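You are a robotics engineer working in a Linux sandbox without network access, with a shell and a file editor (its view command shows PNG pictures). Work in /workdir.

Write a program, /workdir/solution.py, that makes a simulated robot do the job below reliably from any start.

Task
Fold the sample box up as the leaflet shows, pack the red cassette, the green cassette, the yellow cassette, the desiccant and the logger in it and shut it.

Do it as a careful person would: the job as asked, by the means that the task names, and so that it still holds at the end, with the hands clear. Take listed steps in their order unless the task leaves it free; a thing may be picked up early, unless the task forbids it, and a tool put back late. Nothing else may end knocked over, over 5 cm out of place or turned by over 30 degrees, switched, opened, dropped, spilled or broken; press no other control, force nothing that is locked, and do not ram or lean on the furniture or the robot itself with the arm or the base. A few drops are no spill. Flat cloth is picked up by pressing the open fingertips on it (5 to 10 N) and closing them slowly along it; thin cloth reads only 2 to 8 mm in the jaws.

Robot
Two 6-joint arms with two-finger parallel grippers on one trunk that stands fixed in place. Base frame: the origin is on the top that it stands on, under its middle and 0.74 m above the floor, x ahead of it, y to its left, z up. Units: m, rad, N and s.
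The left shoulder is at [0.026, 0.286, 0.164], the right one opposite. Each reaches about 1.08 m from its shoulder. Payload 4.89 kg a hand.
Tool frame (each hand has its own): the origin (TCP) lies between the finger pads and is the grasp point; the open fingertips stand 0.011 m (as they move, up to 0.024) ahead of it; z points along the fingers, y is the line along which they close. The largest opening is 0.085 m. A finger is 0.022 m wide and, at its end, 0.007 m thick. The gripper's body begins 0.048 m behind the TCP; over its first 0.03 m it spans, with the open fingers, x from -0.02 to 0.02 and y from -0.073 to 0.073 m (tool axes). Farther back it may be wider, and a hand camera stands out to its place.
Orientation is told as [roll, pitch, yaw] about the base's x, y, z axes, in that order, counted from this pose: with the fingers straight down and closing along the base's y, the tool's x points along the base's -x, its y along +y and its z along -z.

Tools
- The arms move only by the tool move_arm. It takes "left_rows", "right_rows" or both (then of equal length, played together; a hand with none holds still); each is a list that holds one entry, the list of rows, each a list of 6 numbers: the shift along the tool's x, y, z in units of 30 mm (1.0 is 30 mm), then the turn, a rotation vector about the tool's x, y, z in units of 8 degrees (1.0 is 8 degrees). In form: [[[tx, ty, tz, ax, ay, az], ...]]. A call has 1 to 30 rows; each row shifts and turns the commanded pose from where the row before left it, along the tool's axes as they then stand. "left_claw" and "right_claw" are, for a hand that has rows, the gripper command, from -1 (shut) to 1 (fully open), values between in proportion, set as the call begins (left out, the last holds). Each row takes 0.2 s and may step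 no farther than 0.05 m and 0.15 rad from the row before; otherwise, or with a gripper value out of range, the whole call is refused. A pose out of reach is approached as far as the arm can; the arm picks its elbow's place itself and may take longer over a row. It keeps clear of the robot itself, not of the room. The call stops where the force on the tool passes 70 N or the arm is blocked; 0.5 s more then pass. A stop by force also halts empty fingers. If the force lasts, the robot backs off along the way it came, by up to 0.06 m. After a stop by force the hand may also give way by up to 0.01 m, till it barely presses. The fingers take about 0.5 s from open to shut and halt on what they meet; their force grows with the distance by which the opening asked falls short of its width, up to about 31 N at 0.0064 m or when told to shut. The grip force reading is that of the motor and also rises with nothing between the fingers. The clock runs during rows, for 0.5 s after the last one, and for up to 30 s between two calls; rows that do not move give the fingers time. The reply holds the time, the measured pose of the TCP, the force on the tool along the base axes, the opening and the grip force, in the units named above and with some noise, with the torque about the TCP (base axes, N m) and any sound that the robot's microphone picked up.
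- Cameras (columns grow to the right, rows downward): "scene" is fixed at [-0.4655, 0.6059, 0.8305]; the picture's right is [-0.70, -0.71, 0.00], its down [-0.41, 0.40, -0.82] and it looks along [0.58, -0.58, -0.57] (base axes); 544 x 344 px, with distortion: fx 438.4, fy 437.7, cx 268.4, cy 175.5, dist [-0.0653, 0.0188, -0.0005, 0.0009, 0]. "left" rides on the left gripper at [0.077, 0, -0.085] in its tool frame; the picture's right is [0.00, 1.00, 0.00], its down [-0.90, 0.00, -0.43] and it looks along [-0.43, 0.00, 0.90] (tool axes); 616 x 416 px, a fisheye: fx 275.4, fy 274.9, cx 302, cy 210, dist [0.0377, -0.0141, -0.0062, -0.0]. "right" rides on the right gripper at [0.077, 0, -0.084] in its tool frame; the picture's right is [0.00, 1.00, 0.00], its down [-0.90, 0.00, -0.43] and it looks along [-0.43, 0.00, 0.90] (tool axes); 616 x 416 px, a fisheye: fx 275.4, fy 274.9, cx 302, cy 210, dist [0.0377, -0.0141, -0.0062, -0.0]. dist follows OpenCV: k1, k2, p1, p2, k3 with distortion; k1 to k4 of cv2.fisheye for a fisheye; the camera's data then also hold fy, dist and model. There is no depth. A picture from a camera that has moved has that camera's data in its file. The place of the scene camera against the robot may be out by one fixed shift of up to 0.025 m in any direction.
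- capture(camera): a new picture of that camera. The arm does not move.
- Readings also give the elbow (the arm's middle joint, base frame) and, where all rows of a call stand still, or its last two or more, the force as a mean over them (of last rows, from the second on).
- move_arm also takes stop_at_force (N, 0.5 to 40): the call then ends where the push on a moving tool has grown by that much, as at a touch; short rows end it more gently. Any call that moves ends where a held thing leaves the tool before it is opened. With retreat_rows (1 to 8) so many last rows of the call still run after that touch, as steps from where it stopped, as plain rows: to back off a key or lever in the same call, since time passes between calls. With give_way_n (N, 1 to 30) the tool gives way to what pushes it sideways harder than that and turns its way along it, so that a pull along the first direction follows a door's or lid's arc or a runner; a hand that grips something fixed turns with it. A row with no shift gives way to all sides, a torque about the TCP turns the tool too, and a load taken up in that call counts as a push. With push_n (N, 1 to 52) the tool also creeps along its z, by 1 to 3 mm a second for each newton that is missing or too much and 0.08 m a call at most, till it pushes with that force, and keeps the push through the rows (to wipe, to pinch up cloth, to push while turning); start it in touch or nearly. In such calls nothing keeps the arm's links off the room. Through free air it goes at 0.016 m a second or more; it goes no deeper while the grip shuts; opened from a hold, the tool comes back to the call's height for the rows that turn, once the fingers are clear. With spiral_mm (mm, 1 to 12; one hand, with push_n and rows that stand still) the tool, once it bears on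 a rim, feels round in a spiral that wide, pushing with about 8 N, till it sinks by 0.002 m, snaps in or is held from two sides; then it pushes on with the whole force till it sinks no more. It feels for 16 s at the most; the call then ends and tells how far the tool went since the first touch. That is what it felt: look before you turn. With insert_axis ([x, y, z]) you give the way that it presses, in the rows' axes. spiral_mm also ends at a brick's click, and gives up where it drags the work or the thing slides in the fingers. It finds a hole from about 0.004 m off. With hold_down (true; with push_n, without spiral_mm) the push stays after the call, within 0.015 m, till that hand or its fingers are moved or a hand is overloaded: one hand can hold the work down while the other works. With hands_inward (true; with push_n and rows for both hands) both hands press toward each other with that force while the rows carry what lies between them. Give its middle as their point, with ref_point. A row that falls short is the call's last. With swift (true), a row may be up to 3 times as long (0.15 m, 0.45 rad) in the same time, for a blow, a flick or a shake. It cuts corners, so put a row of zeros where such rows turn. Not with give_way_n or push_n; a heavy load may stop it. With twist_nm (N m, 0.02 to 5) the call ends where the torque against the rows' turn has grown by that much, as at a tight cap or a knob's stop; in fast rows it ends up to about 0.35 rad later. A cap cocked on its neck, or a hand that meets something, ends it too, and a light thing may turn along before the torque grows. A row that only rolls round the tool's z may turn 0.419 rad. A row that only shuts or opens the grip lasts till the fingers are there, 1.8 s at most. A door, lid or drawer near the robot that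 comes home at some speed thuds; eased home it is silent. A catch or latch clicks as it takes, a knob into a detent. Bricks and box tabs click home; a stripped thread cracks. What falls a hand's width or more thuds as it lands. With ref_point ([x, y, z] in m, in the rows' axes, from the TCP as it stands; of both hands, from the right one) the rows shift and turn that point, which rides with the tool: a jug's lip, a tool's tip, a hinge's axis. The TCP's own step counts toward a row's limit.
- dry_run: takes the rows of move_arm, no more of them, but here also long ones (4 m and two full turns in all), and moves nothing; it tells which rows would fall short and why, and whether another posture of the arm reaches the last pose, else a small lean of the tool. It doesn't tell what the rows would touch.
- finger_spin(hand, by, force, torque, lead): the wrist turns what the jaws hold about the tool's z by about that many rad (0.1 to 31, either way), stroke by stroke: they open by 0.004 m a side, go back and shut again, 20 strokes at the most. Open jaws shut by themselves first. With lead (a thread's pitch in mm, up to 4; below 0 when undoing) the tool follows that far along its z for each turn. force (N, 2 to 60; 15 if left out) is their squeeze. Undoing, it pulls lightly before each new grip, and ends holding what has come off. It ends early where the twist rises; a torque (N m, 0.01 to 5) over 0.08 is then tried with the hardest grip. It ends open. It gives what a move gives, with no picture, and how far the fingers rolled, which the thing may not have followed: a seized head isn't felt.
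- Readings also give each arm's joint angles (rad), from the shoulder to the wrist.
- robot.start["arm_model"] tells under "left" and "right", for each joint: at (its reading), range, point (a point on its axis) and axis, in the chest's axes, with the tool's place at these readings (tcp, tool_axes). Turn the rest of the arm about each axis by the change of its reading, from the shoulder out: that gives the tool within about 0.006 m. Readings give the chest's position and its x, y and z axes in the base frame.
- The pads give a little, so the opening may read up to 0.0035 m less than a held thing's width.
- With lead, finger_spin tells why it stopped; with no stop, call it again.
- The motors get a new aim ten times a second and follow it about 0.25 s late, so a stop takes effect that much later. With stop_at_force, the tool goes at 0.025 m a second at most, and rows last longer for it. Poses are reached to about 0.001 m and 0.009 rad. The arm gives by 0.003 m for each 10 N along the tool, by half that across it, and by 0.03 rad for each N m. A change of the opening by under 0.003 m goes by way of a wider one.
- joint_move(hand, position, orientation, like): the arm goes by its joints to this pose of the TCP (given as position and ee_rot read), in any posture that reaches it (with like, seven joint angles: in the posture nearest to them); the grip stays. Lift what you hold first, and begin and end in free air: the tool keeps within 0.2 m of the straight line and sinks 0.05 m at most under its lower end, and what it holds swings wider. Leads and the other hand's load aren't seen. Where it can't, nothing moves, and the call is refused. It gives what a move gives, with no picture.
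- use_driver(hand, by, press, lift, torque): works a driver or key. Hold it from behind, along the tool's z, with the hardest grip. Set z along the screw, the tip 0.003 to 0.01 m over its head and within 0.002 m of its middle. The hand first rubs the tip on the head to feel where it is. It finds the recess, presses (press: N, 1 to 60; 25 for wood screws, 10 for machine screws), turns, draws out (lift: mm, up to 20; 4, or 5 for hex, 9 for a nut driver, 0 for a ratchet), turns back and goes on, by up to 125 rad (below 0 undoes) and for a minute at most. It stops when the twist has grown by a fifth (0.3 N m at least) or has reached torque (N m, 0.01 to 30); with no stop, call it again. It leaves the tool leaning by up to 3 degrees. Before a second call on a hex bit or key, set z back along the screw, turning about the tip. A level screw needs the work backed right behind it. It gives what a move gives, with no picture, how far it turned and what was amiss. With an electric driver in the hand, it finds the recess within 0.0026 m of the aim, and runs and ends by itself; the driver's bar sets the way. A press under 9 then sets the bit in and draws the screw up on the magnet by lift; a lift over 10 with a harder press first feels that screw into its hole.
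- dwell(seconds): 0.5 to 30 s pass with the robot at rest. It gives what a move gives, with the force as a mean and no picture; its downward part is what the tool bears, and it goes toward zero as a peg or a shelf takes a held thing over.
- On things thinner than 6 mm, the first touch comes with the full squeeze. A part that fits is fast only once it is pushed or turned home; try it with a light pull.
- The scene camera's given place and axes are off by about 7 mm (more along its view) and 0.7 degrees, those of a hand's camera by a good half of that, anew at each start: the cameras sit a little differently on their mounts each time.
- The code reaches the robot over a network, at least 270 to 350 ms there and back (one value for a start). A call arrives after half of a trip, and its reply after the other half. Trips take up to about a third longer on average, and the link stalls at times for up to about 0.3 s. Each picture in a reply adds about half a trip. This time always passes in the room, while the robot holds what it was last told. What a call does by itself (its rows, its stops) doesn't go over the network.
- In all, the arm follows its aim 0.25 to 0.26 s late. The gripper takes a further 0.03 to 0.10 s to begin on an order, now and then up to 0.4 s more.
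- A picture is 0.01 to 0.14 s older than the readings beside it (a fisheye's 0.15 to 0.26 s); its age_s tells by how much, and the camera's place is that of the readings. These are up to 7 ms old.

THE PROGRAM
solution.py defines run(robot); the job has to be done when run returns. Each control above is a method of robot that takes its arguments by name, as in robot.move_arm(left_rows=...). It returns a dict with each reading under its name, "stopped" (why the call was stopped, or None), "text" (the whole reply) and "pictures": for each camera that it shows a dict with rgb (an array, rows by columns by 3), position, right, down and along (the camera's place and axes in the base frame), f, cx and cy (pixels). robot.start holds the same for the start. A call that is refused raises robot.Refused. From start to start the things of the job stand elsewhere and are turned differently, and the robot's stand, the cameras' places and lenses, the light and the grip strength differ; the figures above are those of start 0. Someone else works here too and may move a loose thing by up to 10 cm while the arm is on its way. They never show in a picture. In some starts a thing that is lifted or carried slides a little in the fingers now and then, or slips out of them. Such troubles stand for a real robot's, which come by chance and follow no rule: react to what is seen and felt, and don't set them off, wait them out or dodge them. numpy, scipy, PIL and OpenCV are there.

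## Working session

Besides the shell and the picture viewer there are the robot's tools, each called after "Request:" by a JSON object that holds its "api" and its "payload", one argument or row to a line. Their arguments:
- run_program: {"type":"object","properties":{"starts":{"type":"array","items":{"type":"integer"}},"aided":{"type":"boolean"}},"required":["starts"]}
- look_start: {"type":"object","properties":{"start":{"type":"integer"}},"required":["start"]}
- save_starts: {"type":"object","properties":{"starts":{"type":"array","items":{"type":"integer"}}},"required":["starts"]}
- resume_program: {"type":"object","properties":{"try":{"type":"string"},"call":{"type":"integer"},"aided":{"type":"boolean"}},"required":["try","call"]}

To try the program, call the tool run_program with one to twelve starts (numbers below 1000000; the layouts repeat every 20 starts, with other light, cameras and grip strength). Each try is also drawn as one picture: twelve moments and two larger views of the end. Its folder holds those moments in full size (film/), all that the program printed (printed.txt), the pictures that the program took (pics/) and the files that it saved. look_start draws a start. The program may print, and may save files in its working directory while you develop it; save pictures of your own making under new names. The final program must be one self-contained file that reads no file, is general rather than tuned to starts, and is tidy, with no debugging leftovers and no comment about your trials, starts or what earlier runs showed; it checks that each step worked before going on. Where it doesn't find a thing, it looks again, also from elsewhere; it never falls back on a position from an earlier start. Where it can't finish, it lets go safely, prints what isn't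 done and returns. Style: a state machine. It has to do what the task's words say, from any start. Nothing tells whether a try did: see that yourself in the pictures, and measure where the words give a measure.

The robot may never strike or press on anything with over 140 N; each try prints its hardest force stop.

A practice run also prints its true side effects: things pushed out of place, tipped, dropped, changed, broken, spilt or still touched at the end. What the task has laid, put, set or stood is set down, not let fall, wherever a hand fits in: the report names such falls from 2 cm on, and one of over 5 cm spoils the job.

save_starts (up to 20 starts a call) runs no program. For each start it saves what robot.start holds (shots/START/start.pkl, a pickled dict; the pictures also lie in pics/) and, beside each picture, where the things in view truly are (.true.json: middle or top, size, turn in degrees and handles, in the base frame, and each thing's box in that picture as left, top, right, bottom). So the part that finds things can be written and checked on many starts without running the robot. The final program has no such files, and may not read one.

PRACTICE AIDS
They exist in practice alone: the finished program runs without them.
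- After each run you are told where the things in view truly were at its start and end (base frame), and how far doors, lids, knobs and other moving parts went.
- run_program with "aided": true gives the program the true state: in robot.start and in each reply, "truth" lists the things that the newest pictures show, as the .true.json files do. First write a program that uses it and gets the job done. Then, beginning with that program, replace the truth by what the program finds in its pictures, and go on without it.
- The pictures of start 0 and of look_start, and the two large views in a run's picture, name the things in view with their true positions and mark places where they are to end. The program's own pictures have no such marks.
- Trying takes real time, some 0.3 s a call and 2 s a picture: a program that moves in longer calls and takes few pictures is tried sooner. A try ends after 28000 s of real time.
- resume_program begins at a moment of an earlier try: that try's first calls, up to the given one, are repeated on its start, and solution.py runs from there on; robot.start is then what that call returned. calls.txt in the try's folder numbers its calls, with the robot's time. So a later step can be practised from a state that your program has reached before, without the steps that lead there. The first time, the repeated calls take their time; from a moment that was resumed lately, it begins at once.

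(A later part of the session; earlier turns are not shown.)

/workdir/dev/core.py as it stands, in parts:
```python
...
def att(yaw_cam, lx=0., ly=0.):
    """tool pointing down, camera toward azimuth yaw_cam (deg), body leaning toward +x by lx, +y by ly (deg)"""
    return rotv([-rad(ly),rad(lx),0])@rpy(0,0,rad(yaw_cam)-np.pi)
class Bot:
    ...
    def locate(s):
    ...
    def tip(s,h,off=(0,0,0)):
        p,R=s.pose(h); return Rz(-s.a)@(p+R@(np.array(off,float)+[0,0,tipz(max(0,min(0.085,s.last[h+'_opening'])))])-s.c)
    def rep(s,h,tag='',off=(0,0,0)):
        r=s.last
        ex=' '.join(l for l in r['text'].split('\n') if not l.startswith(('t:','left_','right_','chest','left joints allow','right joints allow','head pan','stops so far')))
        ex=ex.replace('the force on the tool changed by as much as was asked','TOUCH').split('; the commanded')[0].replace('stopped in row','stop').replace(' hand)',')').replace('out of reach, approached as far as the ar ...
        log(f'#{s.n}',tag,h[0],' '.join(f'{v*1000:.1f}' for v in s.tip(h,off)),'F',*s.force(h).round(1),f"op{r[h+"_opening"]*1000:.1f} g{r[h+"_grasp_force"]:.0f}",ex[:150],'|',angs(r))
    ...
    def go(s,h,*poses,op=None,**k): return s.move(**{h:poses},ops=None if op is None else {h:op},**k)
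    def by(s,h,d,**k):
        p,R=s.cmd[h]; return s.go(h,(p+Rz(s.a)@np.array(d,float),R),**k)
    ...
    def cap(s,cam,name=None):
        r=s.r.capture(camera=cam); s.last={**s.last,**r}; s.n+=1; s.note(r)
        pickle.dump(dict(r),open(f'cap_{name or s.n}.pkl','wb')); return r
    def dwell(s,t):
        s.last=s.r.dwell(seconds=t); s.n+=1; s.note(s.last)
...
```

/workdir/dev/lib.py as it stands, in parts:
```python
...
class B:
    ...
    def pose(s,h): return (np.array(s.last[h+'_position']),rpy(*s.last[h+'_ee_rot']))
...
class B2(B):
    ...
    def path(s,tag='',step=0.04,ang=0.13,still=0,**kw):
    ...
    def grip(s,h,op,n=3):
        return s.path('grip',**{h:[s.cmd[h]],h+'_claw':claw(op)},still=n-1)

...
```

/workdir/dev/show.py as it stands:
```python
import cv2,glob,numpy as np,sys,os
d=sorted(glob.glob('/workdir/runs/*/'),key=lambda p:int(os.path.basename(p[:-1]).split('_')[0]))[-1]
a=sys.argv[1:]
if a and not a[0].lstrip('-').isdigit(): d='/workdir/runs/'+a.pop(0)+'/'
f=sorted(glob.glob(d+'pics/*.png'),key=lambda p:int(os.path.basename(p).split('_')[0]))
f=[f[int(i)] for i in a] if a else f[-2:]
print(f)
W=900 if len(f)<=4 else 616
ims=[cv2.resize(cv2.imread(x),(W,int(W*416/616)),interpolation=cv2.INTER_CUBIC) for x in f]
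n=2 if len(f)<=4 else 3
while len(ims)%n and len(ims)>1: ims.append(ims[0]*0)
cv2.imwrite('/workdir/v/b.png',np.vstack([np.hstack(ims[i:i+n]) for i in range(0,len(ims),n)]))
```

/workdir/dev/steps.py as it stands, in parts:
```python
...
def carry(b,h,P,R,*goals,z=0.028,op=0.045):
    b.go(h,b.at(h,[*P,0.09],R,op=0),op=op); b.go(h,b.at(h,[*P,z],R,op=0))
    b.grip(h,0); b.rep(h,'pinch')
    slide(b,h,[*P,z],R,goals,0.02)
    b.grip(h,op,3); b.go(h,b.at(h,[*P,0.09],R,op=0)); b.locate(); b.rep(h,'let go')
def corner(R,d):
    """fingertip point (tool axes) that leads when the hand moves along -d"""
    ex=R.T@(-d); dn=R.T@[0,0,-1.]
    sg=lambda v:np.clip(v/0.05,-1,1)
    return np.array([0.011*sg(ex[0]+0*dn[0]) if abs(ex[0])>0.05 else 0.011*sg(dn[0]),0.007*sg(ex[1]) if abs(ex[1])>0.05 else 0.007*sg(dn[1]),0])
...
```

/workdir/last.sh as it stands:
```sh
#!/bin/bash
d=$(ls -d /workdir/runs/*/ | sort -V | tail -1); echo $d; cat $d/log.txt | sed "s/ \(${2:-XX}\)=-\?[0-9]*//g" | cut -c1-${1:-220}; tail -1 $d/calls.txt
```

View /workdir/v/b.png

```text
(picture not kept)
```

```bash
cd /workdir; cat >> dev/steps.py <<'E'
def lidpt(t,r=0.14,back=0.0):
    return [-0.0865-back+r*np.sin(rad(t))-0.0015*np.cos(rad(t)),0.052+r*np.cos(rad(t))+0.0015*np.sin(rad(t))]
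E
cat > solution.py <<'E'
import sys; sys.path.insert(0,'/workdir/dev')
from steps import *
def run(robot):
    b=Bot(robot); b.op={'left':0.0,'right':0.0}; b.cap('scene'); b.locate(); b.rep('left')
    b.by('left',[0,0,0.03],step=0.01); b.by('left',[0.0,0.04,0.06]); b.cmd['left']=b.pose('left')
    R=att(0,30); h='left'
    b.go(h,b.at(h,[0.075,0.0835,0.08],R,op=0),op=0.04); b.go(h,b.at(h,[0.05,0.0835,0.033],R,op=0)); b.grip(h,0); b.rep(h,'pinch')
    h='right'; R=att(-90,0); off=corner(R,np.array([0,-1.,0]))
    at=lambda t,r=0.14,X=-0.01:b.at(h,[X,*lidpt(t,r)],R,off)
    for t in (5,10,15,20,30,40,50):
        b.go(h,at(t),step=0.01); b.rep(h,f't{t}',off)
    b.cap('scene')
    b.grip('left',0.04); b.rep('left','open'); b.go('left',b.at('left',[0.08,0.0835,0.08],att(0,30),op=0),b.at('left',[0.08,0.13,0.08],att(0,30),op=0))
    Rl=att(90,0,35)
    b.go('left',b.at('left',[0.0,0.13,0.06],Rl),op=0); b.cap('left'); b.locate(); b.go('left',b.at('left',[0,0.115,0.01],Rl)); b.rep('left')
    for t in (60,65,70,75,78,81,84,87,90,91):
        b.go(h,at(t),step=0.006,still=1); b.rep(h,f't{t}',off)
        if t in (70,78): b.cap('left')
    b.cap('left'); b.dwell(5); b.rep(h)
    b.go(h,at(85),at(80),step=0.005); b.rep(h,'up',off); b.by(h,[0,0,0.06]); b.dwell(5); b.cap('left'); b.cap('scene'); b.rep(h,'up',off)
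E
```

```text
(no output)
```

Request:
{"api": "resume_program", "payload": {
  "try": "046_start11",
  "call": 256,
  "aided": true
}}

```text
start 11: the program crashed; ended at 505 s after 17 calls; force stops 0; side effects: none; picture: runs/047_start11/film.png
truly, at the start (base frame, m): sample box middle [0.149, -0.244, 0.002], turned -163.0 degrees; red cassette middle [0.44, 0.359, 0.016], turned -123.0 degrees; sample box inside top [0.149, -0.246, 0.003], turned -163.0 degrees; green cassette middle [0.416, 0.028, 0.016], turned -44.0 degrees; yellow cassette middle [0.335, 0.054, 0.016], turned -41.0 degrees; desiccant middle [0.335, 0.224, 0.015], turned 68.0 degrees; logger middle [0.575, 0.084, 0.01], turned 126.0 degrees; leaflet middle [0.48, -0.339, 0.133], turned -89.0 degrees; salt pot middle [0.459, 0.115, 0.03], turned -79.0 degrees; weighing dish middle [0.579, 0.275, 0.012], turned -95.0 degrees; spare beaker middle [0.518, -0.005, 0.048], turned -93.0 degrees; sample box left back ear middle [0.283, -0.32, 0.002], turned to 0.0 degrees (shut 90.0, open 0.0); sample box left side middle [0.251, -0.213, 0.002], turned to 0.0 degrees (shut 90.0, open 0.0); sample box left lid wing middle [0.306, -0.428, 0.002], turned to 0.0 degrees (shut 90.0, open 0.0); sample box left front ear middle [0.218, -0.106, 0.002], turned to -0.0 degrees (shut 90.0, open 0.0); sample box back wall middle [0.182, -0.351, 0.002], turned to -0.0 degrees (shut 90.0, open 0.0)
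truly, at the end (base frame, m): sample box middle [0.177, 0.237, 0.002], turned 177.0 degrees; red cassette middle [0.44, 0.359, 0.016], turned -123.0 degrees; sample box inside top [0.177, 0.236, 0.003], turned 177.0 degrees; green cassette middle [0.416, 0.028, 0.016], turned -44.0 degrees; yellow cassette middle [0.335, 0.054, 0.016], turned -41.0 degrees; desiccant middle [0.335, 0.224, 0.015], turned 68.0 degrees; logger middle [0.575, 0.084, 0.01], turned 126.0 degrees; sample box left side middle [0.259, 0.233, 0.027], turned to 89.4 degrees (shut 90.0, open 0.0); sample box inner wall middle [0.181, 0.317, 0.027], turned to 86.8 degrees (shut 90.0, open 0.0); sample box left back ear middle [0.227, 0.15, 0.027], turned to 86.8 degrees (shut 90.0, open 0.0); sample box right side middle [0.096, 0.241, 0.027], turned to 89.5 degrees (shut 90.0, open 0.0); sample box right back ear middle [0.119, 0.156, 0.027], turned to 88.1 degrees (shut 90.0, open 0.0); sample box lid middle [0.167, 0.033, 0.06], turned to -1.1 degrees (shut 90.0, open 0.0); sample box right lid wing middle [0.091, 0.042, 0.079], turned to 90.2 degrees (shut 90.0, open 0.0); sample box back wall middle [0.172, 0.128, 0.013], turned to 27.1 degrees (shut 90.0, open 0.0); sample box left lid wing middle [0.245, 0.035, 0.079], turned to 88.3 degrees (shut 90.0, open 0.0)
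truly, parts that move: sample box left back ear turns from 90 (shut) to 0 (open) degrees: 0 at the start, 0 to 89.3 on the way, 86.8 at the end; sample box left side turns from 90 (shut) to 0 (open) degrees: 0 at the start, 0 to 90.1 on the way, 89.4 at the end; sample box left lid wing turns from 90 (shut) to 0 (open) degrees: 0 at the start, 0 to 88.4 on the way, 88.3 at the end; sample box left front ear turns from 90 (shut) to 0 (open) degrees: -0 at the start, -0 to -0 on the way, -0 at the end; sample box back wall turns from 90 (shut) to 0 (open) degrees: -0 at the start, -0 to 84.9 on the way, 27.1 at the end; sample box lid turns from 90 (shut) to 0 (open) degrees: -1.1 at the start, -1.3 to 9.4 on the way, -1.1 at the end; sample box right lid wing turns from 90 (shut) to 0 (open) degrees: 90.3 at the start, 90.2 to 90.3 on the way, 90.2 at the end; sample box lid flap turns from 90 (shut) to 0 (open) degrees: 0.3 at the start, 0 to 157.2 on the way, 92.8 at the end
Traceback (most recent call last):
  File "solution.py", line 15, in run
    b.go('left',b.at('left',[0.0,0.13,0.06],Rl),op=0); b.cap('left'); b.locate(); b.go('left',b.at('left',[0,0.115,0.01],Rl)); b.rep('left')
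    ~~~~^^^^^^^^^^^^^^^^^^^^^^^^^^^^^^^^^^^^^^^^^^^^^
  File "/workdir/dev/core.py", line 74, in go
    def go(s,h,*poses,op=None,**k): return s.move(**{h:poses},ops=None if op is None else {h:op},**k)
                                           ~~~~~~^^^^^^^^^^^^^^^^^^^^^^^^^^^^^^^^^^^^^^^^^^^^^^^^^^^^
  File "/workdir/dev/core.py", line 67, in move
    if 'out of reach' in r['text'] and s.strict: s.rep(h,'!!'); raise RuntimeError('reach')
                                                                ^^^^^^^^^^^^^^^^^^^^^^^^^^^
RuntimeError: reach
```

```bash
cd /workdir; ./last.sh 220 'FW\|IW\|WT\|LS\|RS\|LBE\|RBE\|LFE\|RFE'; python dev/show.py -7 -5 -4 -3 -2 -1
```

```text
/workdir/runs/047_start11/
#1  l 35.0 31.8 4.1 F -4.4 2.3 34.4 op0.1 g29 taken | B(178,131,0) BW=85 LW=88 LID=9 FLAP=93 RW=90
#6 pinch l 50.5 84.3 31.8 F 0.2 -0.3 -0.8 op0.0 g31  | B(177,237,-3) BW=27 LW=88 LID=-1 FLAP=93
#7 t5 r -9.4 -75.1 192.7 F -0.1 -0.6 -0.1 op0.1 g31  | B(177,237,-3) BW=27 LW=88 LID=-1 FLAP=93
#8 t10 r -10.5 -63.5 190.8 F 0.2 0.0 -0.6 op0.1 g31  | B(177,237,-3) BW=27 LID=-1 FLAP=93 RW=90
#9 t15 r -10.4 -51.9 188.5 F 0.0 -0.1 -0.2 op0.1 g31  | B(177,237,-3) BW=27 LID=-1 FLAP=93 RW=90
#10 t20 r -9.7 -41.3 184.5 F 0.1 -0.6 -0.4 op0.1 g32  | B(177,237,-3) BW=27 LID=-1 FLAP=93 RW=90
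#11 t30 r -9.1 -18.4 174.5 F -0.3 -0.0 -0.4 op0.1 g32  | B(177,237,-3) BW=27 LW=88 LID=-1 RW=90
#12 t40 r -10.5 2.0 160.2 F 0.1 0.0 -0.2 op0.1 g31  | B(177,237,-3) BW=27 LW=88 LID=-1 RW=90
#13 t50 r -10.2 19.2 143.1 F -0.4 0.2 -0.5 op0.1 g32  | B(177,237,-3) BW=27 LW=88 LID=-1 RW=90
#15 open l 51.3 84.4 33.1 F 0.5 -0.1 0.3 op40.0 g0  | B(177,237,-3) BW=27 LW=88 LID=-1 FLAP=93 RW=90
#17 !! l 34.9 128.4 67.2 F 0.4 -0.8 -0.2 op0.0 g31 left hand REACH: row 8 (row 8: the arm would meet the robot's body; short by 0.008 m and 0.122 rad) | B(177,237,-3) BW=27 LW=88 LID=-1 FLAP=93 RW=90
273 504.5 s move_armTraceback (most recent call last):
  File "/workdir/dev/show.py", line 6, in <module>
    f=[f[int(i)] for i in a] if a else f[-2:]
       ~^^^^^^^^
IndexError: list index out of range
```

View /workdir/v/b.png

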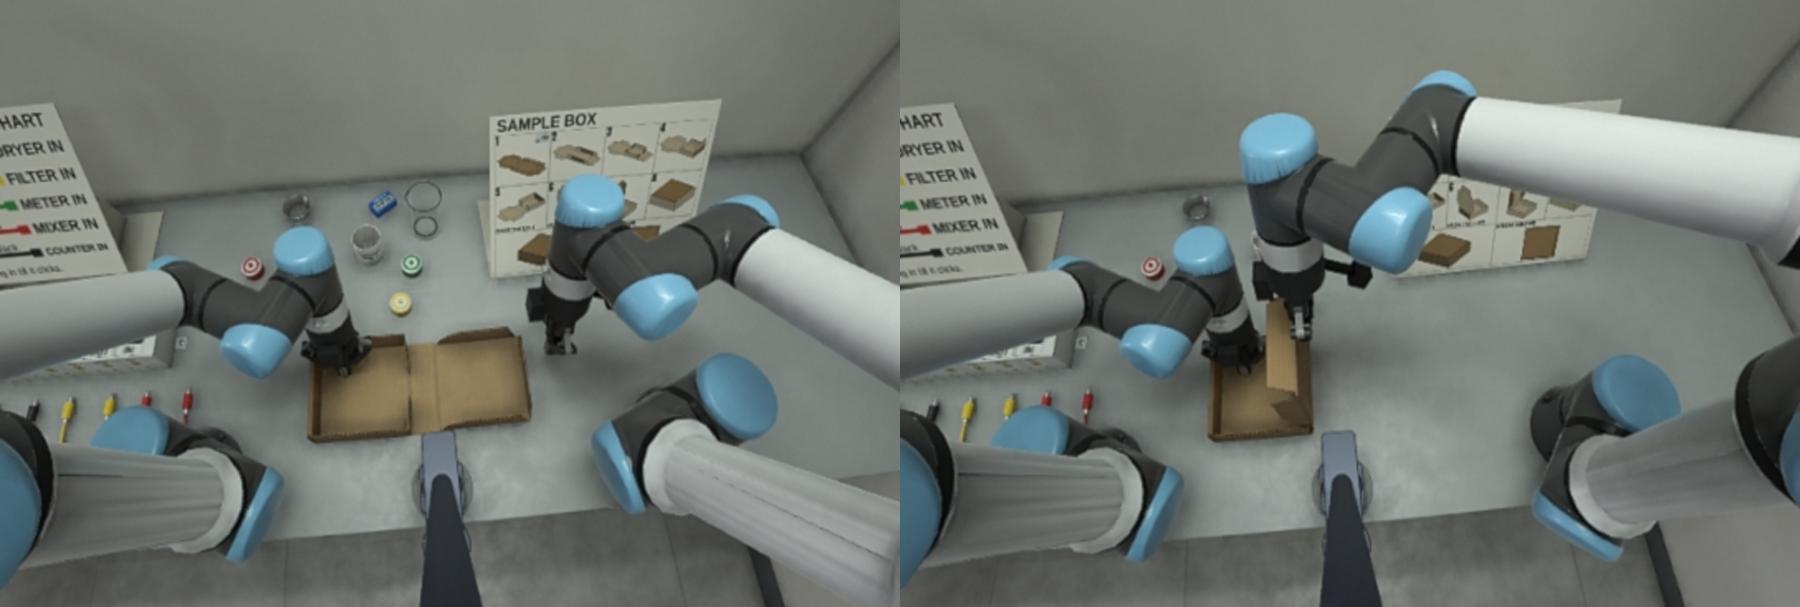

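```bash
cd /workdir; cat > solution.py <<'E'
import sys; sys.path.insert(0,'/workdir/dev')
from steps import *
def run(robot):
    b=Bot(robot); b.op={'left':0.0,'right':0.0}; b.cap('scene'); b.locate(); b.rep('left')
    h='right'; R=att(-90,12); off=corner(R,np.array([0,-1.,0]))
    at=lambda t,r=0.14,X=0.02:b.at(h,[X,*lidpt(t,r)],R,off)
    for t in (5,10,15,20,25,30,35):
        b.go(h,at(t),step=0.01,still=1); b.rep(h,f't{t}',off)
    b.cap('scene'); b.rep('left')
    arc=lambda t,drop=0.022,e=0:b.at(h,[0.02,-0.0865-e-0.2135*np.cos(rad(t)),0.2135*np.sin(rad(t))-drop],R,off)
    b.go(h,at(20),at(5),step=0.015); b.rep(h,'back',off)
    for t in (80,70,60,50,40,30,20,15):
        b.go(h,arc(t),step=0.015); b.rep(h,f'a{t}',off)
    b.cap('scene'); b.locate()
    b.by('left',[0,0,0.03],step=0.01); b.by('left',[0.0,0.0,0.06]); b.cmd['left']=b.pose('left'); b.cap('scene'); b.locate(); b.rep('left')
    Rl=att(0,0,12); ol=Rl.T@[0,-0.007,0]
    b.go('left',b.at('left',[0.03,0.081,0.08],Rl,ol)); b.go('left',b.at('left',[0.03,0.081,0.058],Rl,ol)); b.go('left',b.at('left',[0.03,0.081,0.047],Rl,ol),step=0.004,still=2); b.rep('left','brace',ol)
    for t in (30,40,50,60,70,80,90):
        b.go(h,arc(t),step=0.015); b.rep(h,f'a{t}',off)
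    b.cap('scene')
E
```

```text
(no output)
```

Request:
{"api": "resume_program", "payload": {
  "try": "046_start11",
  "call": 256,
  "aided": true
}}

```text
start 11: the program crashed; ended at 489 s after 7 calls; force stops 0; side effects: sample box is still touched; sample box lid is still touched; sample box flap is still touched; picture: runs/048_start11/film.png
truly, at the start (base frame, m): sample box middle [0.149, -0.244, 0.002], turned -163.0 degrees; red cassette middle [0.44, 0.359, 0.016], turned -123.0 degrees; sample box inside top [0.149, -0.246, 0.003], turned -163.0 degrees; green cassette middle [0.416, 0.028, 0.016], turned -44.0 degrees; yellow cassette middle [0.335, 0.054, 0.016], turned -41.0 degrees; desiccant middle [0.335, 0.224, 0.015], turned 68.0 degrees; logger middle [0.575, 0.084, 0.01], turned 126.0 degrees; leaflet middle [0.48, -0.339, 0.133], turned -89.0 degrees; salt pot middle [0.459, 0.115, 0.03], turned -79.0 degrees; weighing dish middle [0.579, 0.275, 0.012], turned -95.0 degrees; spare beaker middle [0.518, -0.005, 0.048], turned -93.0 degrees; sample box left back ear middle [0.283, -0.32, 0.002], turned to 0.0 degrees (shut 90.0, open 0.0); sample box left side middle [0.251, -0.213, 0.002], turned to 0.0 degrees (shut 90.0, open 0.0); sample box left lid wing middle [0.306, -0.428, 0.002], turned to 0.0 degrees (shut 90.0, open 0.0); sample box left front ear middle [0.218, -0.106, 0.002], turned to -0.0 degrees (shut 90.0, open 0.0); sample box back wall middle [0.182, -0.351, 0.002], turned to -0.0 degrees (shut 90.0, open 0.0)
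truly, at the end (base frame, m): sample box middle [0.179, 0.131, 0.001], turned 180.0 degrees; red cassette middle [0.44, 0.359, 0.016], turned -123.0 degrees; sample box inside top [0.179, 0.13, 0.003], turned 180.0 degrees; green cassette middle [0.416, 0.028, 0.016], turned -44.0 degrees; yellow cassette middle [0.335, 0.054, 0.016], turned -41.0 degrees; desiccant middle [0.335, 0.224, 0.015], turned 68.0 degrees; logger middle [0.575, 0.084, 0.01], turned 126.0 degrees; sample box lid flap middle [0.179, 0.124, 0.2], turned to 78.5 degrees (shut 90.0, open 0.0); sample box left side middle [0.26, 0.131, 0.027], turned to 89.5 degrees (shut 90.0, open 0.0); sample box inner wall middle [0.179, 0.211, 0.027], turned to 86.8 degrees (shut 90.0, open 0.0); sample box front wall middle [0.179, 0.218, 0.027], turned to 89.4 degrees (shut 90.0, open 0.0); sample box wall top middle [0.179, 0.215, 0.051], turned to 92.4 degrees (shut 90.0, open 0.0); sample box lid middle [0.178, 0.075, 0.128], turned to 20.6 degrees (shut 90.0, open 0.0); sample box left lid wing middle [0.256, 0.093, 0.124], turned to 88.3 degrees (shut 90.0, open 0.0); sample box left back ear middle [0.232, 0.048, 0.027], turned to 90.1 degrees (shut 90.0, open 0.0); sample box right side middle [0.097, 0.132, 0.027], turned to 89.5 degrees (shut 90.0, open 0.0)
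truly, parts that move: sample box left back ear turns from 90 (shut) to 0 (open) degrees: 0 at the start, 0 to 90.1 on the way, 90.1 at the end; sample box left side turns from 90 (shut) to 0 (open) degrees: 0 at the start, 0 to 89.5 on the way, 89.5 at the end; sample box left lid wing turns from 90 (shut) to 0 (open) degrees: 0 at the start, 0 to 88.3 on the way, 88.3 at the end; sample box left front ear turns from 90 (shut) to 0 (open) degrees: -0 at the start, -0 to -0 on the way, -0 at the end; sample box back wall turns from 90 (shut) to 0 (open) degrees: -0 at the start, -0 to 90.5 on the way, 90.5 at the end; sample box lid flap turns from 90 (shut) to 0 (open) degrees: 92.9 at the start, 78.5 to 92.9 on the way, 78.5 at the end; sample box inner wall turns from 90 (shut) to 0 (open) degrees: 86.8 at the start, 86.8 to 86.8 on the way, 86.8 at the end; sample box front wall turns from 90 (shut) to 0 (open) degrees: 89.4 at the start, 89.4 to 89.4 on the way, 89.4 at the end
Traceback (most recent call last):
  File "solution.py", line 8, in run
    b.go(h,at(t),step=0.01,still=1); b.rep(h,f't{t}',off)
    ~~~~^^^^^^^^^^^^^^^^^^^^^^^^^^^
  File "/workdir/dev/core.py", line 74, in go
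    def go(s,h,*poses,op=None,**k): return s.move(**{h:poses},ops=None if op is None else {h:op},**k)
                                           ~~~~~~^^^^^^^^^^^^^^^^^^^^^^^^^^^^^^^^^^^^^^^^^^^^^^^^^^^^
  File "/workdir/dev/core.py", line 67, in move
    if 'out of reach' in r['text'] and s.strict: s.rep(h,'!!'); raise RuntimeError('reach')
                                                                ^^^^^^^^^^^^^^^^^^^^^^^^^^^
RuntimeError: reach
```

```bash
cd /workdir; ./last.sh 220 'FW\|IW\|WT\|LS\|RS\|LBE\|RBE\|LFE\|RFE\|LW\|RW'; python dev/show.py -4 -1
```

```text
/workdir/runs/048_start11/
#1  l 35.1 31.8 4.1 F -4.4 2.3 34.4 op0.1 g29 taken | B(178,131,0) LID=9 FLAP=93
#2 t5 r 20.8 -75.9 191.9 F 0.7 -0.7 -0.6 op0.1 g31  | B(178,131,0) LID=9 FLAP=93
#3 t10 r 20.3 -64.2 190.8 F 1.1 -0.8 0.7 op0.1 g32  | B(178,131,0) BW=90 LID=9 FLAP=93
#4 t15 r 19.7 -52.0 188.5 F 0.4 -1.4 -1.1 op0.1 g31  | B(178,131,0) BW=90 LID=14 FLAP=93
#5 t20 r 20.0 -43.0 185.4 F -2.4 -9.2 3.9 op0.1 g29  | B(178,131,0) BW=90 LID=18 FLAP=86
#6 t25 r 20.0 -35.9 183.0 F -2.9 -18.9 8.4 op0.1 g29  | B(178,131,0) LID=21 FLAP=78
#7 !! r 13.2 -46.9 184.5 F -2.6 -18.3 7.8 op0.1 g28 right hand REACH: row 1 (row 1: the arm would meet the other arm; short by 0.007 m and 0.0 rad) | B(179,131,0) LID=21 FLAP=78
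263 489.0 s move_armTraceback (most recent call last):
  File "/workdir/dev/show.py", line 6, in <module>
    f=[f[int(i)] for i in a] if a else f[-2:]
       ~^^^^^^^^
IndexError: list index out of range
```

View /workdir/v/b.png

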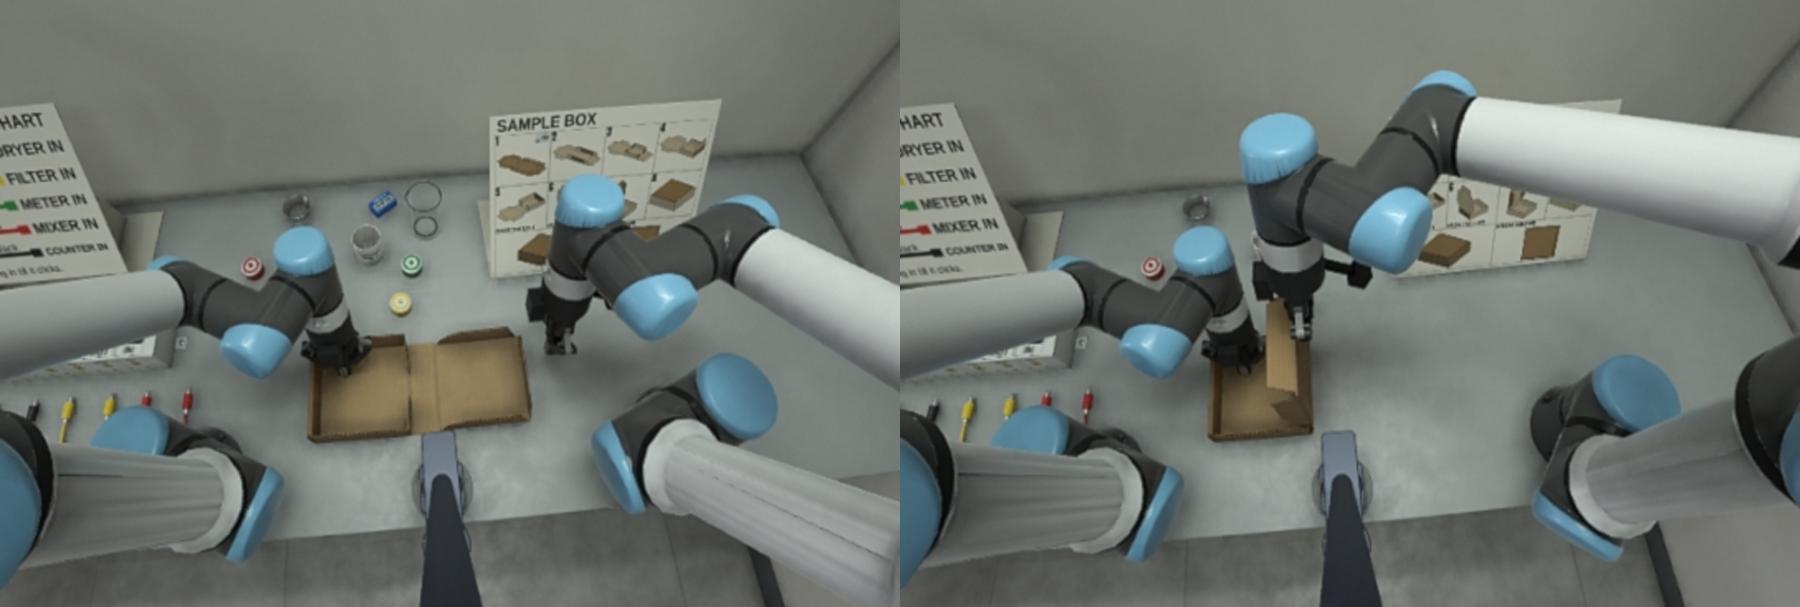

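```bash
cd /workdir; sed -i 's/f=\[f\[int(i)\] for i in a\] if a else f\[-2:\]/f=[f[int(i)] for i in a if -len(f)<=int(i)<len(f)] if a else f[-2:]/' dev/show.py; cat > solution.py <<'E'
import sys; sys.path.insert(0,'/workdir/dev')
from steps import *
def run(robot):
    b=Bot(robot); b.op={'left':0.0,'right':0.0}; b.cap('scene'); b.locate(); b.rep('left')
    h='right'; R=att(-90,12); off=corner(R,np.array([0,-1.,0]))
    arc=lambda t,drop=0.022,e=0:b.at(h,[0.02,-0.0865-e-0.2135*np.cos(rad(t)),0.2135*np.sin(rad(t))-drop],R,off)
    b.go(h,*[arc(t) for t in (80,70,60,50,40,30,20,15)],arc(15,e=0.02),arc(15,e=0.02,drop=-0.1),step=0.015); b.rep(h,f'a',off)
    b.by('left',[0,0,0.03],step=0.01); b.by('left',[0.0,0.0,0.06]); b.cmd['left']=b.pose('left'); b.cap('scene'); b.locate(); b.rep('left')
    carry(b,'left',(0.0815,0.0),att(90),(0.175,0.10,0)); b.cap('scene'); b.locate()
    Rl=att(0,15,12); ol=Rl.T@[0,-0.007,0]
    b.go('left',b.at('left',[0.04,0.081,0.09],Rl,ol,op=0),op=0); b.go('left',b.at('left',[0.04,0.081,0.06],Rl,ol)); b.go('left',b.at('left',[0.04,0.081,0.049],Rl,ol),step=0.004,still=2); b.rep('left','brace',ol)
    b.go(h,arc(15,e=0.02,drop=-0.1),arc(15,e=0.02))
    for t in (20,30,40,50,60,70,80,90):
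        b.go(h,arc(t),step=0.015); b.rep(h,f'a{t}',off)
    b.cap('scene')
    for t in (5,10,15,20,25,30,40,50,60):
        R=att(-90,12-12*t/60,-t/60*15); off=corner(R,np.array([0,-1.,0]))
        b.go(h,b.at(h,[0.02-0.05*t/60,*lidpt(t,0.14-0.02*t/60)],R,off),step=0.01,still=1); b.rep(h,f't{t}',off)
    b.cap('scene');b.cap('left'); b.rep('left')
E
```

```text
(no output)
```

Request:
{"api": "resume_program", "payload": {
  "try": "046_start11",
  "call": 256,
  "aided": true
}}

```text
start 11: the program ran to its end; ended at 539 s after 37 calls; force stops 0; side effects: sample box front is still touched; sample box lid is still touched; picture: runs/049_start11/film.png
truly, at the start (base frame, m): sample box middle [0.149, -0.244, 0.002], turned -163.0 degrees; red cassette middle [0.44, 0.359, 0.016], turned -123.0 degrees; sample box inside top [0.149, -0.246, 0.003], turned -163.0 degrees; green cassette middle [0.416, 0.028, 0.016], turned -44.0 degrees; yellow cassette middle [0.335, 0.054, 0.016], turned -41.0 degrees; desiccant middle [0.335, 0.224, 0.015], turned 68.0 degrees; logger middle [0.575, 0.084, 0.01], turned 126.0 degrees; leaflet middle [0.48, -0.339, 0.133], turned -89.0 degrees; salt pot middle [0.459, 0.115, 0.03], turned -79.0 degrees; weighing dish middle [0.579, 0.275, 0.012], turned -95.0 degrees; spare beaker middle [0.518, -0.005, 0.048], turned -93.0 degrees; sample box left back ear middle [0.283, -0.32, 0.002], turned to 0.0 degrees (shut 90.0, open 0.0); sample box left side middle [0.251, -0.213, 0.002], turned to 0.0 degrees (shut 90.0, open 0.0); sample box left lid wing middle [0.306, -0.428, 0.002], turned to 0.0 degrees (shut 90.0, open 0.0); sample box left front ear middle [0.218, -0.106, 0.002], turned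 to -0.0 degrees (shut 90.0, open 0.0); sample box back wall middle [0.182, -0.351, 0.002], turned to -0.0 degrees (shut 90.0, open 0.0)
truly, at the end (base frame, m): sample box middle [0.169, 0.104, 0.002], turned 168.0 degrees; red cassette middle [0.44, 0.359, 0.016], turned -123.0 degrees; sample box inside top [0.168, 0.102, 0.003], turned 168.0 degrees; green cassette middle [0.416, 0.028, 0.016], turned -44.0 degrees; yellow cassette middle [0.335, 0.054, 0.016], turned -41.0 degrees; desiccant middle [0.335, 0.224, 0.015], turned 68.0 degrees; logger middle [0.575, 0.084, 0.01], turned 126.0 degrees; sample box wall top middle [0.186, 0.186, 0.051], turned to 92.3 degrees (shut 90.0, open 0.0); sample box lid middle [0.165, 0.086, 0.097], turned to 56.1 degrees (shut 90.0, open 0.0); sample box front wall middle [0.186, 0.189, 0.027], turned to 89.4 degrees (shut 90.0, open 0.0); sample box inner wall middle [0.185, 0.182, 0.027], turned to 86.9 degrees (shut 90.0, open 0.0); sample box lid flap middle [0.181, 0.163, 0.124], turned to 92.9 degrees (shut 90.0, open 0.0); sample box right lid wing middle [0.092, 0.115, 0.082], turned to 90.2 degrees (shut 90.0, open 0.0); sample box left lid wing middle [0.244, 0.084, 0.082], turned to 88.3 degrees (shut 90.0, open 0.0); sample box left side middle [0.249, 0.087, 0.027], turned to 89.5 degrees (shut 90.0, open 0.0); sample box right side middle [0.089, 0.121, 0.027], turned to 89.5 degrees (shut 90.0, open 0.0)
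truly, parts that move: sample box left back ear turns from 90 (shut) to 0 (open) degrees: 0 at the start, 0 to 89.3 on the way, 87.7 at the end; sample box left side turns from 90 (shut) to 0 (open) degrees: 0 at the start, 0 to 89.5 on the way, 89.5 at the end; sample box left lid wing turns from 90 (shut) to 0 (open) degrees: 0 at the start, 0 to 88.3 on the way, 88.3 at the end; sample box left front ear turns from 90 (shut) to 0 (open) degrees: -0 at the start, -0 to -0 on the way, -0 at the end; sample box back wall turns from 90 (shut) to 0 (open) degrees: -0 at the start, -0 to 90.5 on the way, 90.5 at the end; sample box lid flap turns from 90 (shut) to 0 (open) degrees: 92.9 at the start, 92.8 to 93.1 on the way, 92.9 at the end; sample box inner wall turns from 90 (shut) to 0 (open) degrees: 86.8 at the start, 86.8 to 86.9 on the way, 86.9 at the end; sample box front wall turns from 90 (shut) to 0 (open) degrees: 89.4 at the start, 89.4 to 89.7 on the way, 89.4 at the end
```

```bash
cd /workdir; ./last.sh 220 'FW\|IW\|WT\|LS\|RS\|LBE\|RBE\|LFE\|RFE\|LW\|RW'; python dev/show.py -2 -1
```

```text
/workdir/runs/049_start11/
#1  l 35.1 31.8 4.1 F -4.4 2.3 34.4 op0.1 g29 taken | B(178,131,0) LID=9 FLAP=93
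#3 a r 19.5 -314.4 156.5 F 0.5 -0.1 -0.9 op0.1 g32  | B(179,131,0) BW=31 FLAP=93
#6  l 34.3 31.8 82.6 F -0.3 -0.6 0.0 op0.1 g28 taken | B(178,131,0) FLAP=93
#9 pinch l 79.3 2.0 28.7 F 0.5 0.0 0.6 op2.9 g34  | B(176,132,0) BW=30 FLAP=93
#10 slid l 82.0 2.2 28.7 F -0.3 1.3 6.4 op2.9 g34  | B(175,101,0) BW=30 FLAP=93
#12 let go l 82.5 0.2 92.8 F -0.2 0.4 0.1 op44.7 g0  | B(175,101,0) BW=30 FLAP=93
#16 brace l 40.1 81.9 53.1 F -4.0 1.9 13.7 op0.0 g30  | B(175,101,0) FLAP=93
#18 a20 r 21.4 -286.4 52.0 F -0.1 0.2 0.0 op0.1 g31  | B(175,101,0) FLAP=93
#19 a30 r 20.8 -270.6 86.4 F -0.1 -0.5 0.3 op0.1 g31  | B(175,101,0) FLAP=93
#20 a40 r 21.0 -250.9 115.4 F 0.2 0.3 1.0 op0.1 g30  | B(175,101,0) FLAP=93
#21 a50 r 20.6 -223.9 143.2 F -0.5 0.1 0.4 op0.1 g29  | B(175,101,0) LID=2 FLAP=93
#22 a60 r 20.4 -192.8 163.9 F 0.2 -0.1 0.1 op0.1 g29  | B(175,101,0) LID=3 FLAP=93
#23 a70 r 20.2 -159.2 180.1 F -0.7 0.6 0.7 op0.1 g30  | B(175,101,0) LID=5 FLAP=93
#24 a80 r 18.8 -123.7 188.9 F 0.1 0.0 -0.3 op0.1 g29  | B(175,101,0) LID=6 FLAP=93
#25 a90 r 19.4 -87.3 193.2 F 1.2 0.1 0.4 op0.1 g32  | B(175,101,0) LID=7 FLAP=93
#27 t5 r 15.3 -76.6 191.2 F 0.0 -0.4 -0.4 op0.1 g31  | B(175,101,0) LID=7 FLAP=93
#28 t10 r 11.8 -65.3 188.0 F 0.1 0.4 -0.5 op0.1 g31  | B(175,101,0) LID=9 FLAP=93
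#29 t15 r 7.0 -53.7 184.3 F -1.2 -0.9 0.5 op0.1 g31  | B(175,101,0) LID=13 FLAP=93
#30 t20 r 3.1 -42.7 178.7 F -0.6 -1.0 1.0 op0.1 g32  | B(175,101,0) LID=19 FLAP=93
#31 t25 r -1.0 -32.3 172.9 F 0.2 -1.3 1.1 op0.1 g32  | B(175,101,0) LID=24 FLAP=93
#32 t30 r -5.1 -23.2 166.8 F 0.3 -0.4 0.7 op0.1 g32  | B(175,100,0) LID=28 FLAP=93
#33 t40 r -12.6 -7.3 152.3 F -0.2 -1.1 1.1 op0.1 g32  | B(175,100,0) BW=90 LID=38 FLAP=93
#34 t50 r -22.1 5.3 134.0 F 0.4 -0.4 0.6 op0.1 g31  | B(170,103,-11) LID=46 FLAP=93
#35 t60 r -30.4 16.2 115.0 F -0.3 -0.9 0.4 op0.1 g32  | B(169,104,-12) LID=56 FLAP=93
#37  l 39.4 89.4 49.0 F 0.1 -0.6 0.1 op0.0 g30 taken | B(169,104,-12) LID=56 FLAP=93
293 538.7 s capture
['/workdir/runs/049_start11/pics/347_scene.png', '/workdir/runs/049_start11/pics/348_left.png']
```

```bash
cd /workdir; cat > solution.py <<'E'
import sys; sys.path.insert(0,'/workdir/dev')
from steps import *
def run(robot):
    b=Bot(robot); b.op={'left':0.0,'right':0.0}; b.cap('scene'); b.locate(); b.rep('left')
    b.by('left',[0.03,0.04,0.0]); b.go('left',b.at('left',[0.17,0.1,0.07],att(0,40,0))); b.cap('left'); b.locate(); b.rep('left')
    h='right'; R=Rz(-b.a)@b.cmd[h][1]; off=corner(R,np.array([0,-1.,0])); b.rep(h,'',off); p=b.tip(h,off)
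    r=np.hypot(p[1]+0.0865,p[2]-0.052); X=p[0]
    for t in (62,66,70,73,76,79,82,85,88,90,92):
        b.go(h,b.at(h,[X,*lidpt(t,r)],R,off),step=0.006,still=1); b.rep(h,f't{t}',off)
        if t in (73,79,90): b.cap('left')
    b.dwell(5)
    for t in (88,85,80,70):
        b.go(h,b.at(h,[X,*lidpt(t,r)],R,off),step=0.006,still=1); b.rep(h,f't{t}',off)
    b.cap('scene');b.cap('left'); b.rep('left')
E
```

```text
(no output)
```

Request:
{"api": "resume_program", "payload": {
  "try": "049_start11",
  "call": 293,
  "aided": true
}}

```text
start 11: the program crashed; ended at 541 s after 2 calls; force stops 0; side effects: sample box lid is still touched; picture: runs/050_start11/film.png
truly, at the start (base frame, m): sample box middle [0.149, -0.244, 0.002], turned -163.0 degrees; red cassette middle [0.44, 0.359, 0.016], turned -123.0 degrees; sample box inside top [0.149, -0.246, 0.003], turned -163.0 degrees; green cassette middle [0.416, 0.028, 0.016], turned -44.0 degrees; yellow cassette middle [0.335, 0.054, 0.016], turned -41.0 degrees; desiccant middle [0.335, 0.224, 0.015], turned 68.0 degrees; logger middle [0.575, 0.084, 0.01], turned 126.0 degrees; leaflet middle [0.48, -0.339, 0.133], turned -89.0 degrees; salt pot middle [0.459, 0.115, 0.03], turned -79.0 degrees; weighing dish middle [0.579, 0.275, 0.012], turned -95.0 degrees; spare beaker middle [0.518, -0.005, 0.048], turned -93.0 degrees; sample box left back ear middle [0.283, -0.32, 0.002], turned to 0.0 degrees (shut 90.0, open 0.0); sample box left side middle [0.251, -0.213, 0.002], turned to 0.0 degrees (shut 90.0, open 0.0); sample box left lid wing middle [0.306, -0.428, 0.002], turned to 0.0 degrees (shut 90.0, open 0.0); sample box left front ear middle [0.218, -0.106, 0.002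], turned to -0.0 degrees (shut 90.0, open 0.0); sample box back wall middle [0.182, -0.351, 0.002], turned to -0.0 degrees (shut 90.0, open 0.0)
truly, at the end (base frame, m): sample box middle [0.169, 0.104, 0.002], turned 168.0 degrees; red cassette middle [0.44, 0.359, 0.016], turned -123.0 degrees; sample box inside top [0.168, 0.102, 0.003], turned 168.0 degrees; green cassette middle [0.416, 0.028, 0.016], turned -44.0 degrees; yellow cassette middle [0.335, 0.054, 0.016], turned -41.0 degrees; desiccant middle [0.335, 0.224, 0.015], turned 68.0 degrees; logger middle [0.575, 0.084, 0.01], turned 126.0 degrees; sample box lid middle [0.165, 0.086, 0.097], turned to 56.1 degrees (shut 90.0, open 0.0); sample box wall top middle [0.186, 0.186, 0.051], turned to 92.3 degrees (shut 90.0, open 0.0); sample box lid flap middle [0.181, 0.163, 0.124], turned to 92.9 degrees (shut 90.0, open 0.0); sample box right lid wing middle [0.092, 0.115, 0.082], turned to 90.2 degrees (shut 90.0, open 0.0); sample box front wall middle [0.186, 0.189, 0.027], turned to 89.4 degrees (shut 90.0, open 0.0); sample box inner wall middle [0.185, 0.182, 0.027], turned to 86.9 degrees (shut 90.0, open 0.0); sample box left lid wing middle [0.244, 0.084, 0.082], turned to 88.3 degrees (shut 90.0, open 0.0); sample box right side middle [0.089, 0.121, 0.027], turned to 89.5 degrees (shut 90.0, open 0.0); sample box left side middle [0.249, 0.087, 0.027], turned to 89.5 degrees (shut 90.0, open 0.0)
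truly, parts that move: sample box left back ear turns from 90 (shut) to 0 (open) degrees: 0 at the start, 0 to 89.3 on the way, 87.7 at the end; sample box left side turns from 90 (shut) to 0 (open) degrees: 0 at the start, 0 to 89.5 on the way, 89.5 at the end; sample box left lid wing turns from 90 (shut) to 0 (open) degrees: 0 at the start, 0 to 88.3 on the way, 88.3 at the end; sample box left front ear turns from 90 (shut) to 0 (open) degrees: -0 at the start, -0 to -0 on the way, -0 at the end; sample box back wall turns from 90 (shut) to 0 (open) degrees: -0 at the start, -0 to 90.5 on the way, 90.5 at the end; sample box lid flap turns from 90 (shut) to 0 (open) degrees: 92.9 at the start, 92.8 to 93.1 on the way, 92.9 at the end; sample box inner wall turns from 90 (shut) to 0 (open) degrees: 86.8 at the start, 86.8 to 86.9 on the way, 86.9 at the end; sample box front wall turns from 90 (shut) to 0 (open) degrees: 89.4 at the start, 89.4 to 89.7 on the way, 89.4 at the end
Traceback (most recent call last):
  File "solution.py", line 5, in run
    b.by('left',[0.03,0.04,0.0]); b.go('left',b.at('left',[0.17,0.1,0.07],att(0,40,0))); b.cap('left'); b.locate(); b.rep('left')
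    ~~~~^^^^^^^^^^^^^^^^^^^^^^^^
  File "/workdir/dev/core.py", line 76, in by
    p,R=s.cmd[h]; return s.go(h,(p+Rz(s.a)@np.array(d,float),R),**k)
                         ~~~~^^^^^^^^^^^^^^^^^^^^^^^^^^^^^^^^^^^^^^^
  File "/workdir/dev/core.py", line 74, in go
    def go(s,h,*poses,op=None,**k): return s.move(**{h:poses},ops=None if op is None else {h:op},**k)
                                           ~~~~~~^^^^^^^^^^^^^^^^^^^^^^^^^^^^^^^^^^^^^^^^^^^^^^^^^^^^
  File "/workdir/dev/core.py", line 67, in move
    if 'out of reach' in r['text'] and s.strict: s.rep(h,'!!'); raise RuntimeError('reach')
                                                                ^^^^^^^^^^^^^^^^^^^^^^^^^^^
RuntimeError: reach
```

```bash
cd /workdir; ./last.sh 220 'FW\|IW\|WT\|LS\|RS\|LBE\|RBE\|LFE\|RFE'; python dev/show.py -6 -5 -4 -3 -2 -1
```

```text
/workdir/runs/050_start11/
#1  l 27.5 93.6 49.1 F 0.4 -0.0 1.8 op0.2 g31 taken | B(169,104,-12) LW=88 LID=56 FLAP=93 RW=90
#2 !! l 46.0 114.7 49.7 F -0.5 -0.8 -0.3 op0.2 g31 left hand REACH: row 2 (row 2: joint 6 at its end (1 is at the shoulder); short by 0.023 m and 0.0 rad) | B(169,104,-12) LW=88 LID=56 FLAP=93 RW=90
295 540.5 s move_arm
['/workdir/runs/050_start11/pics/351_left.png', '/workdir/runs/050_start11/pics/352_scene.png']
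```

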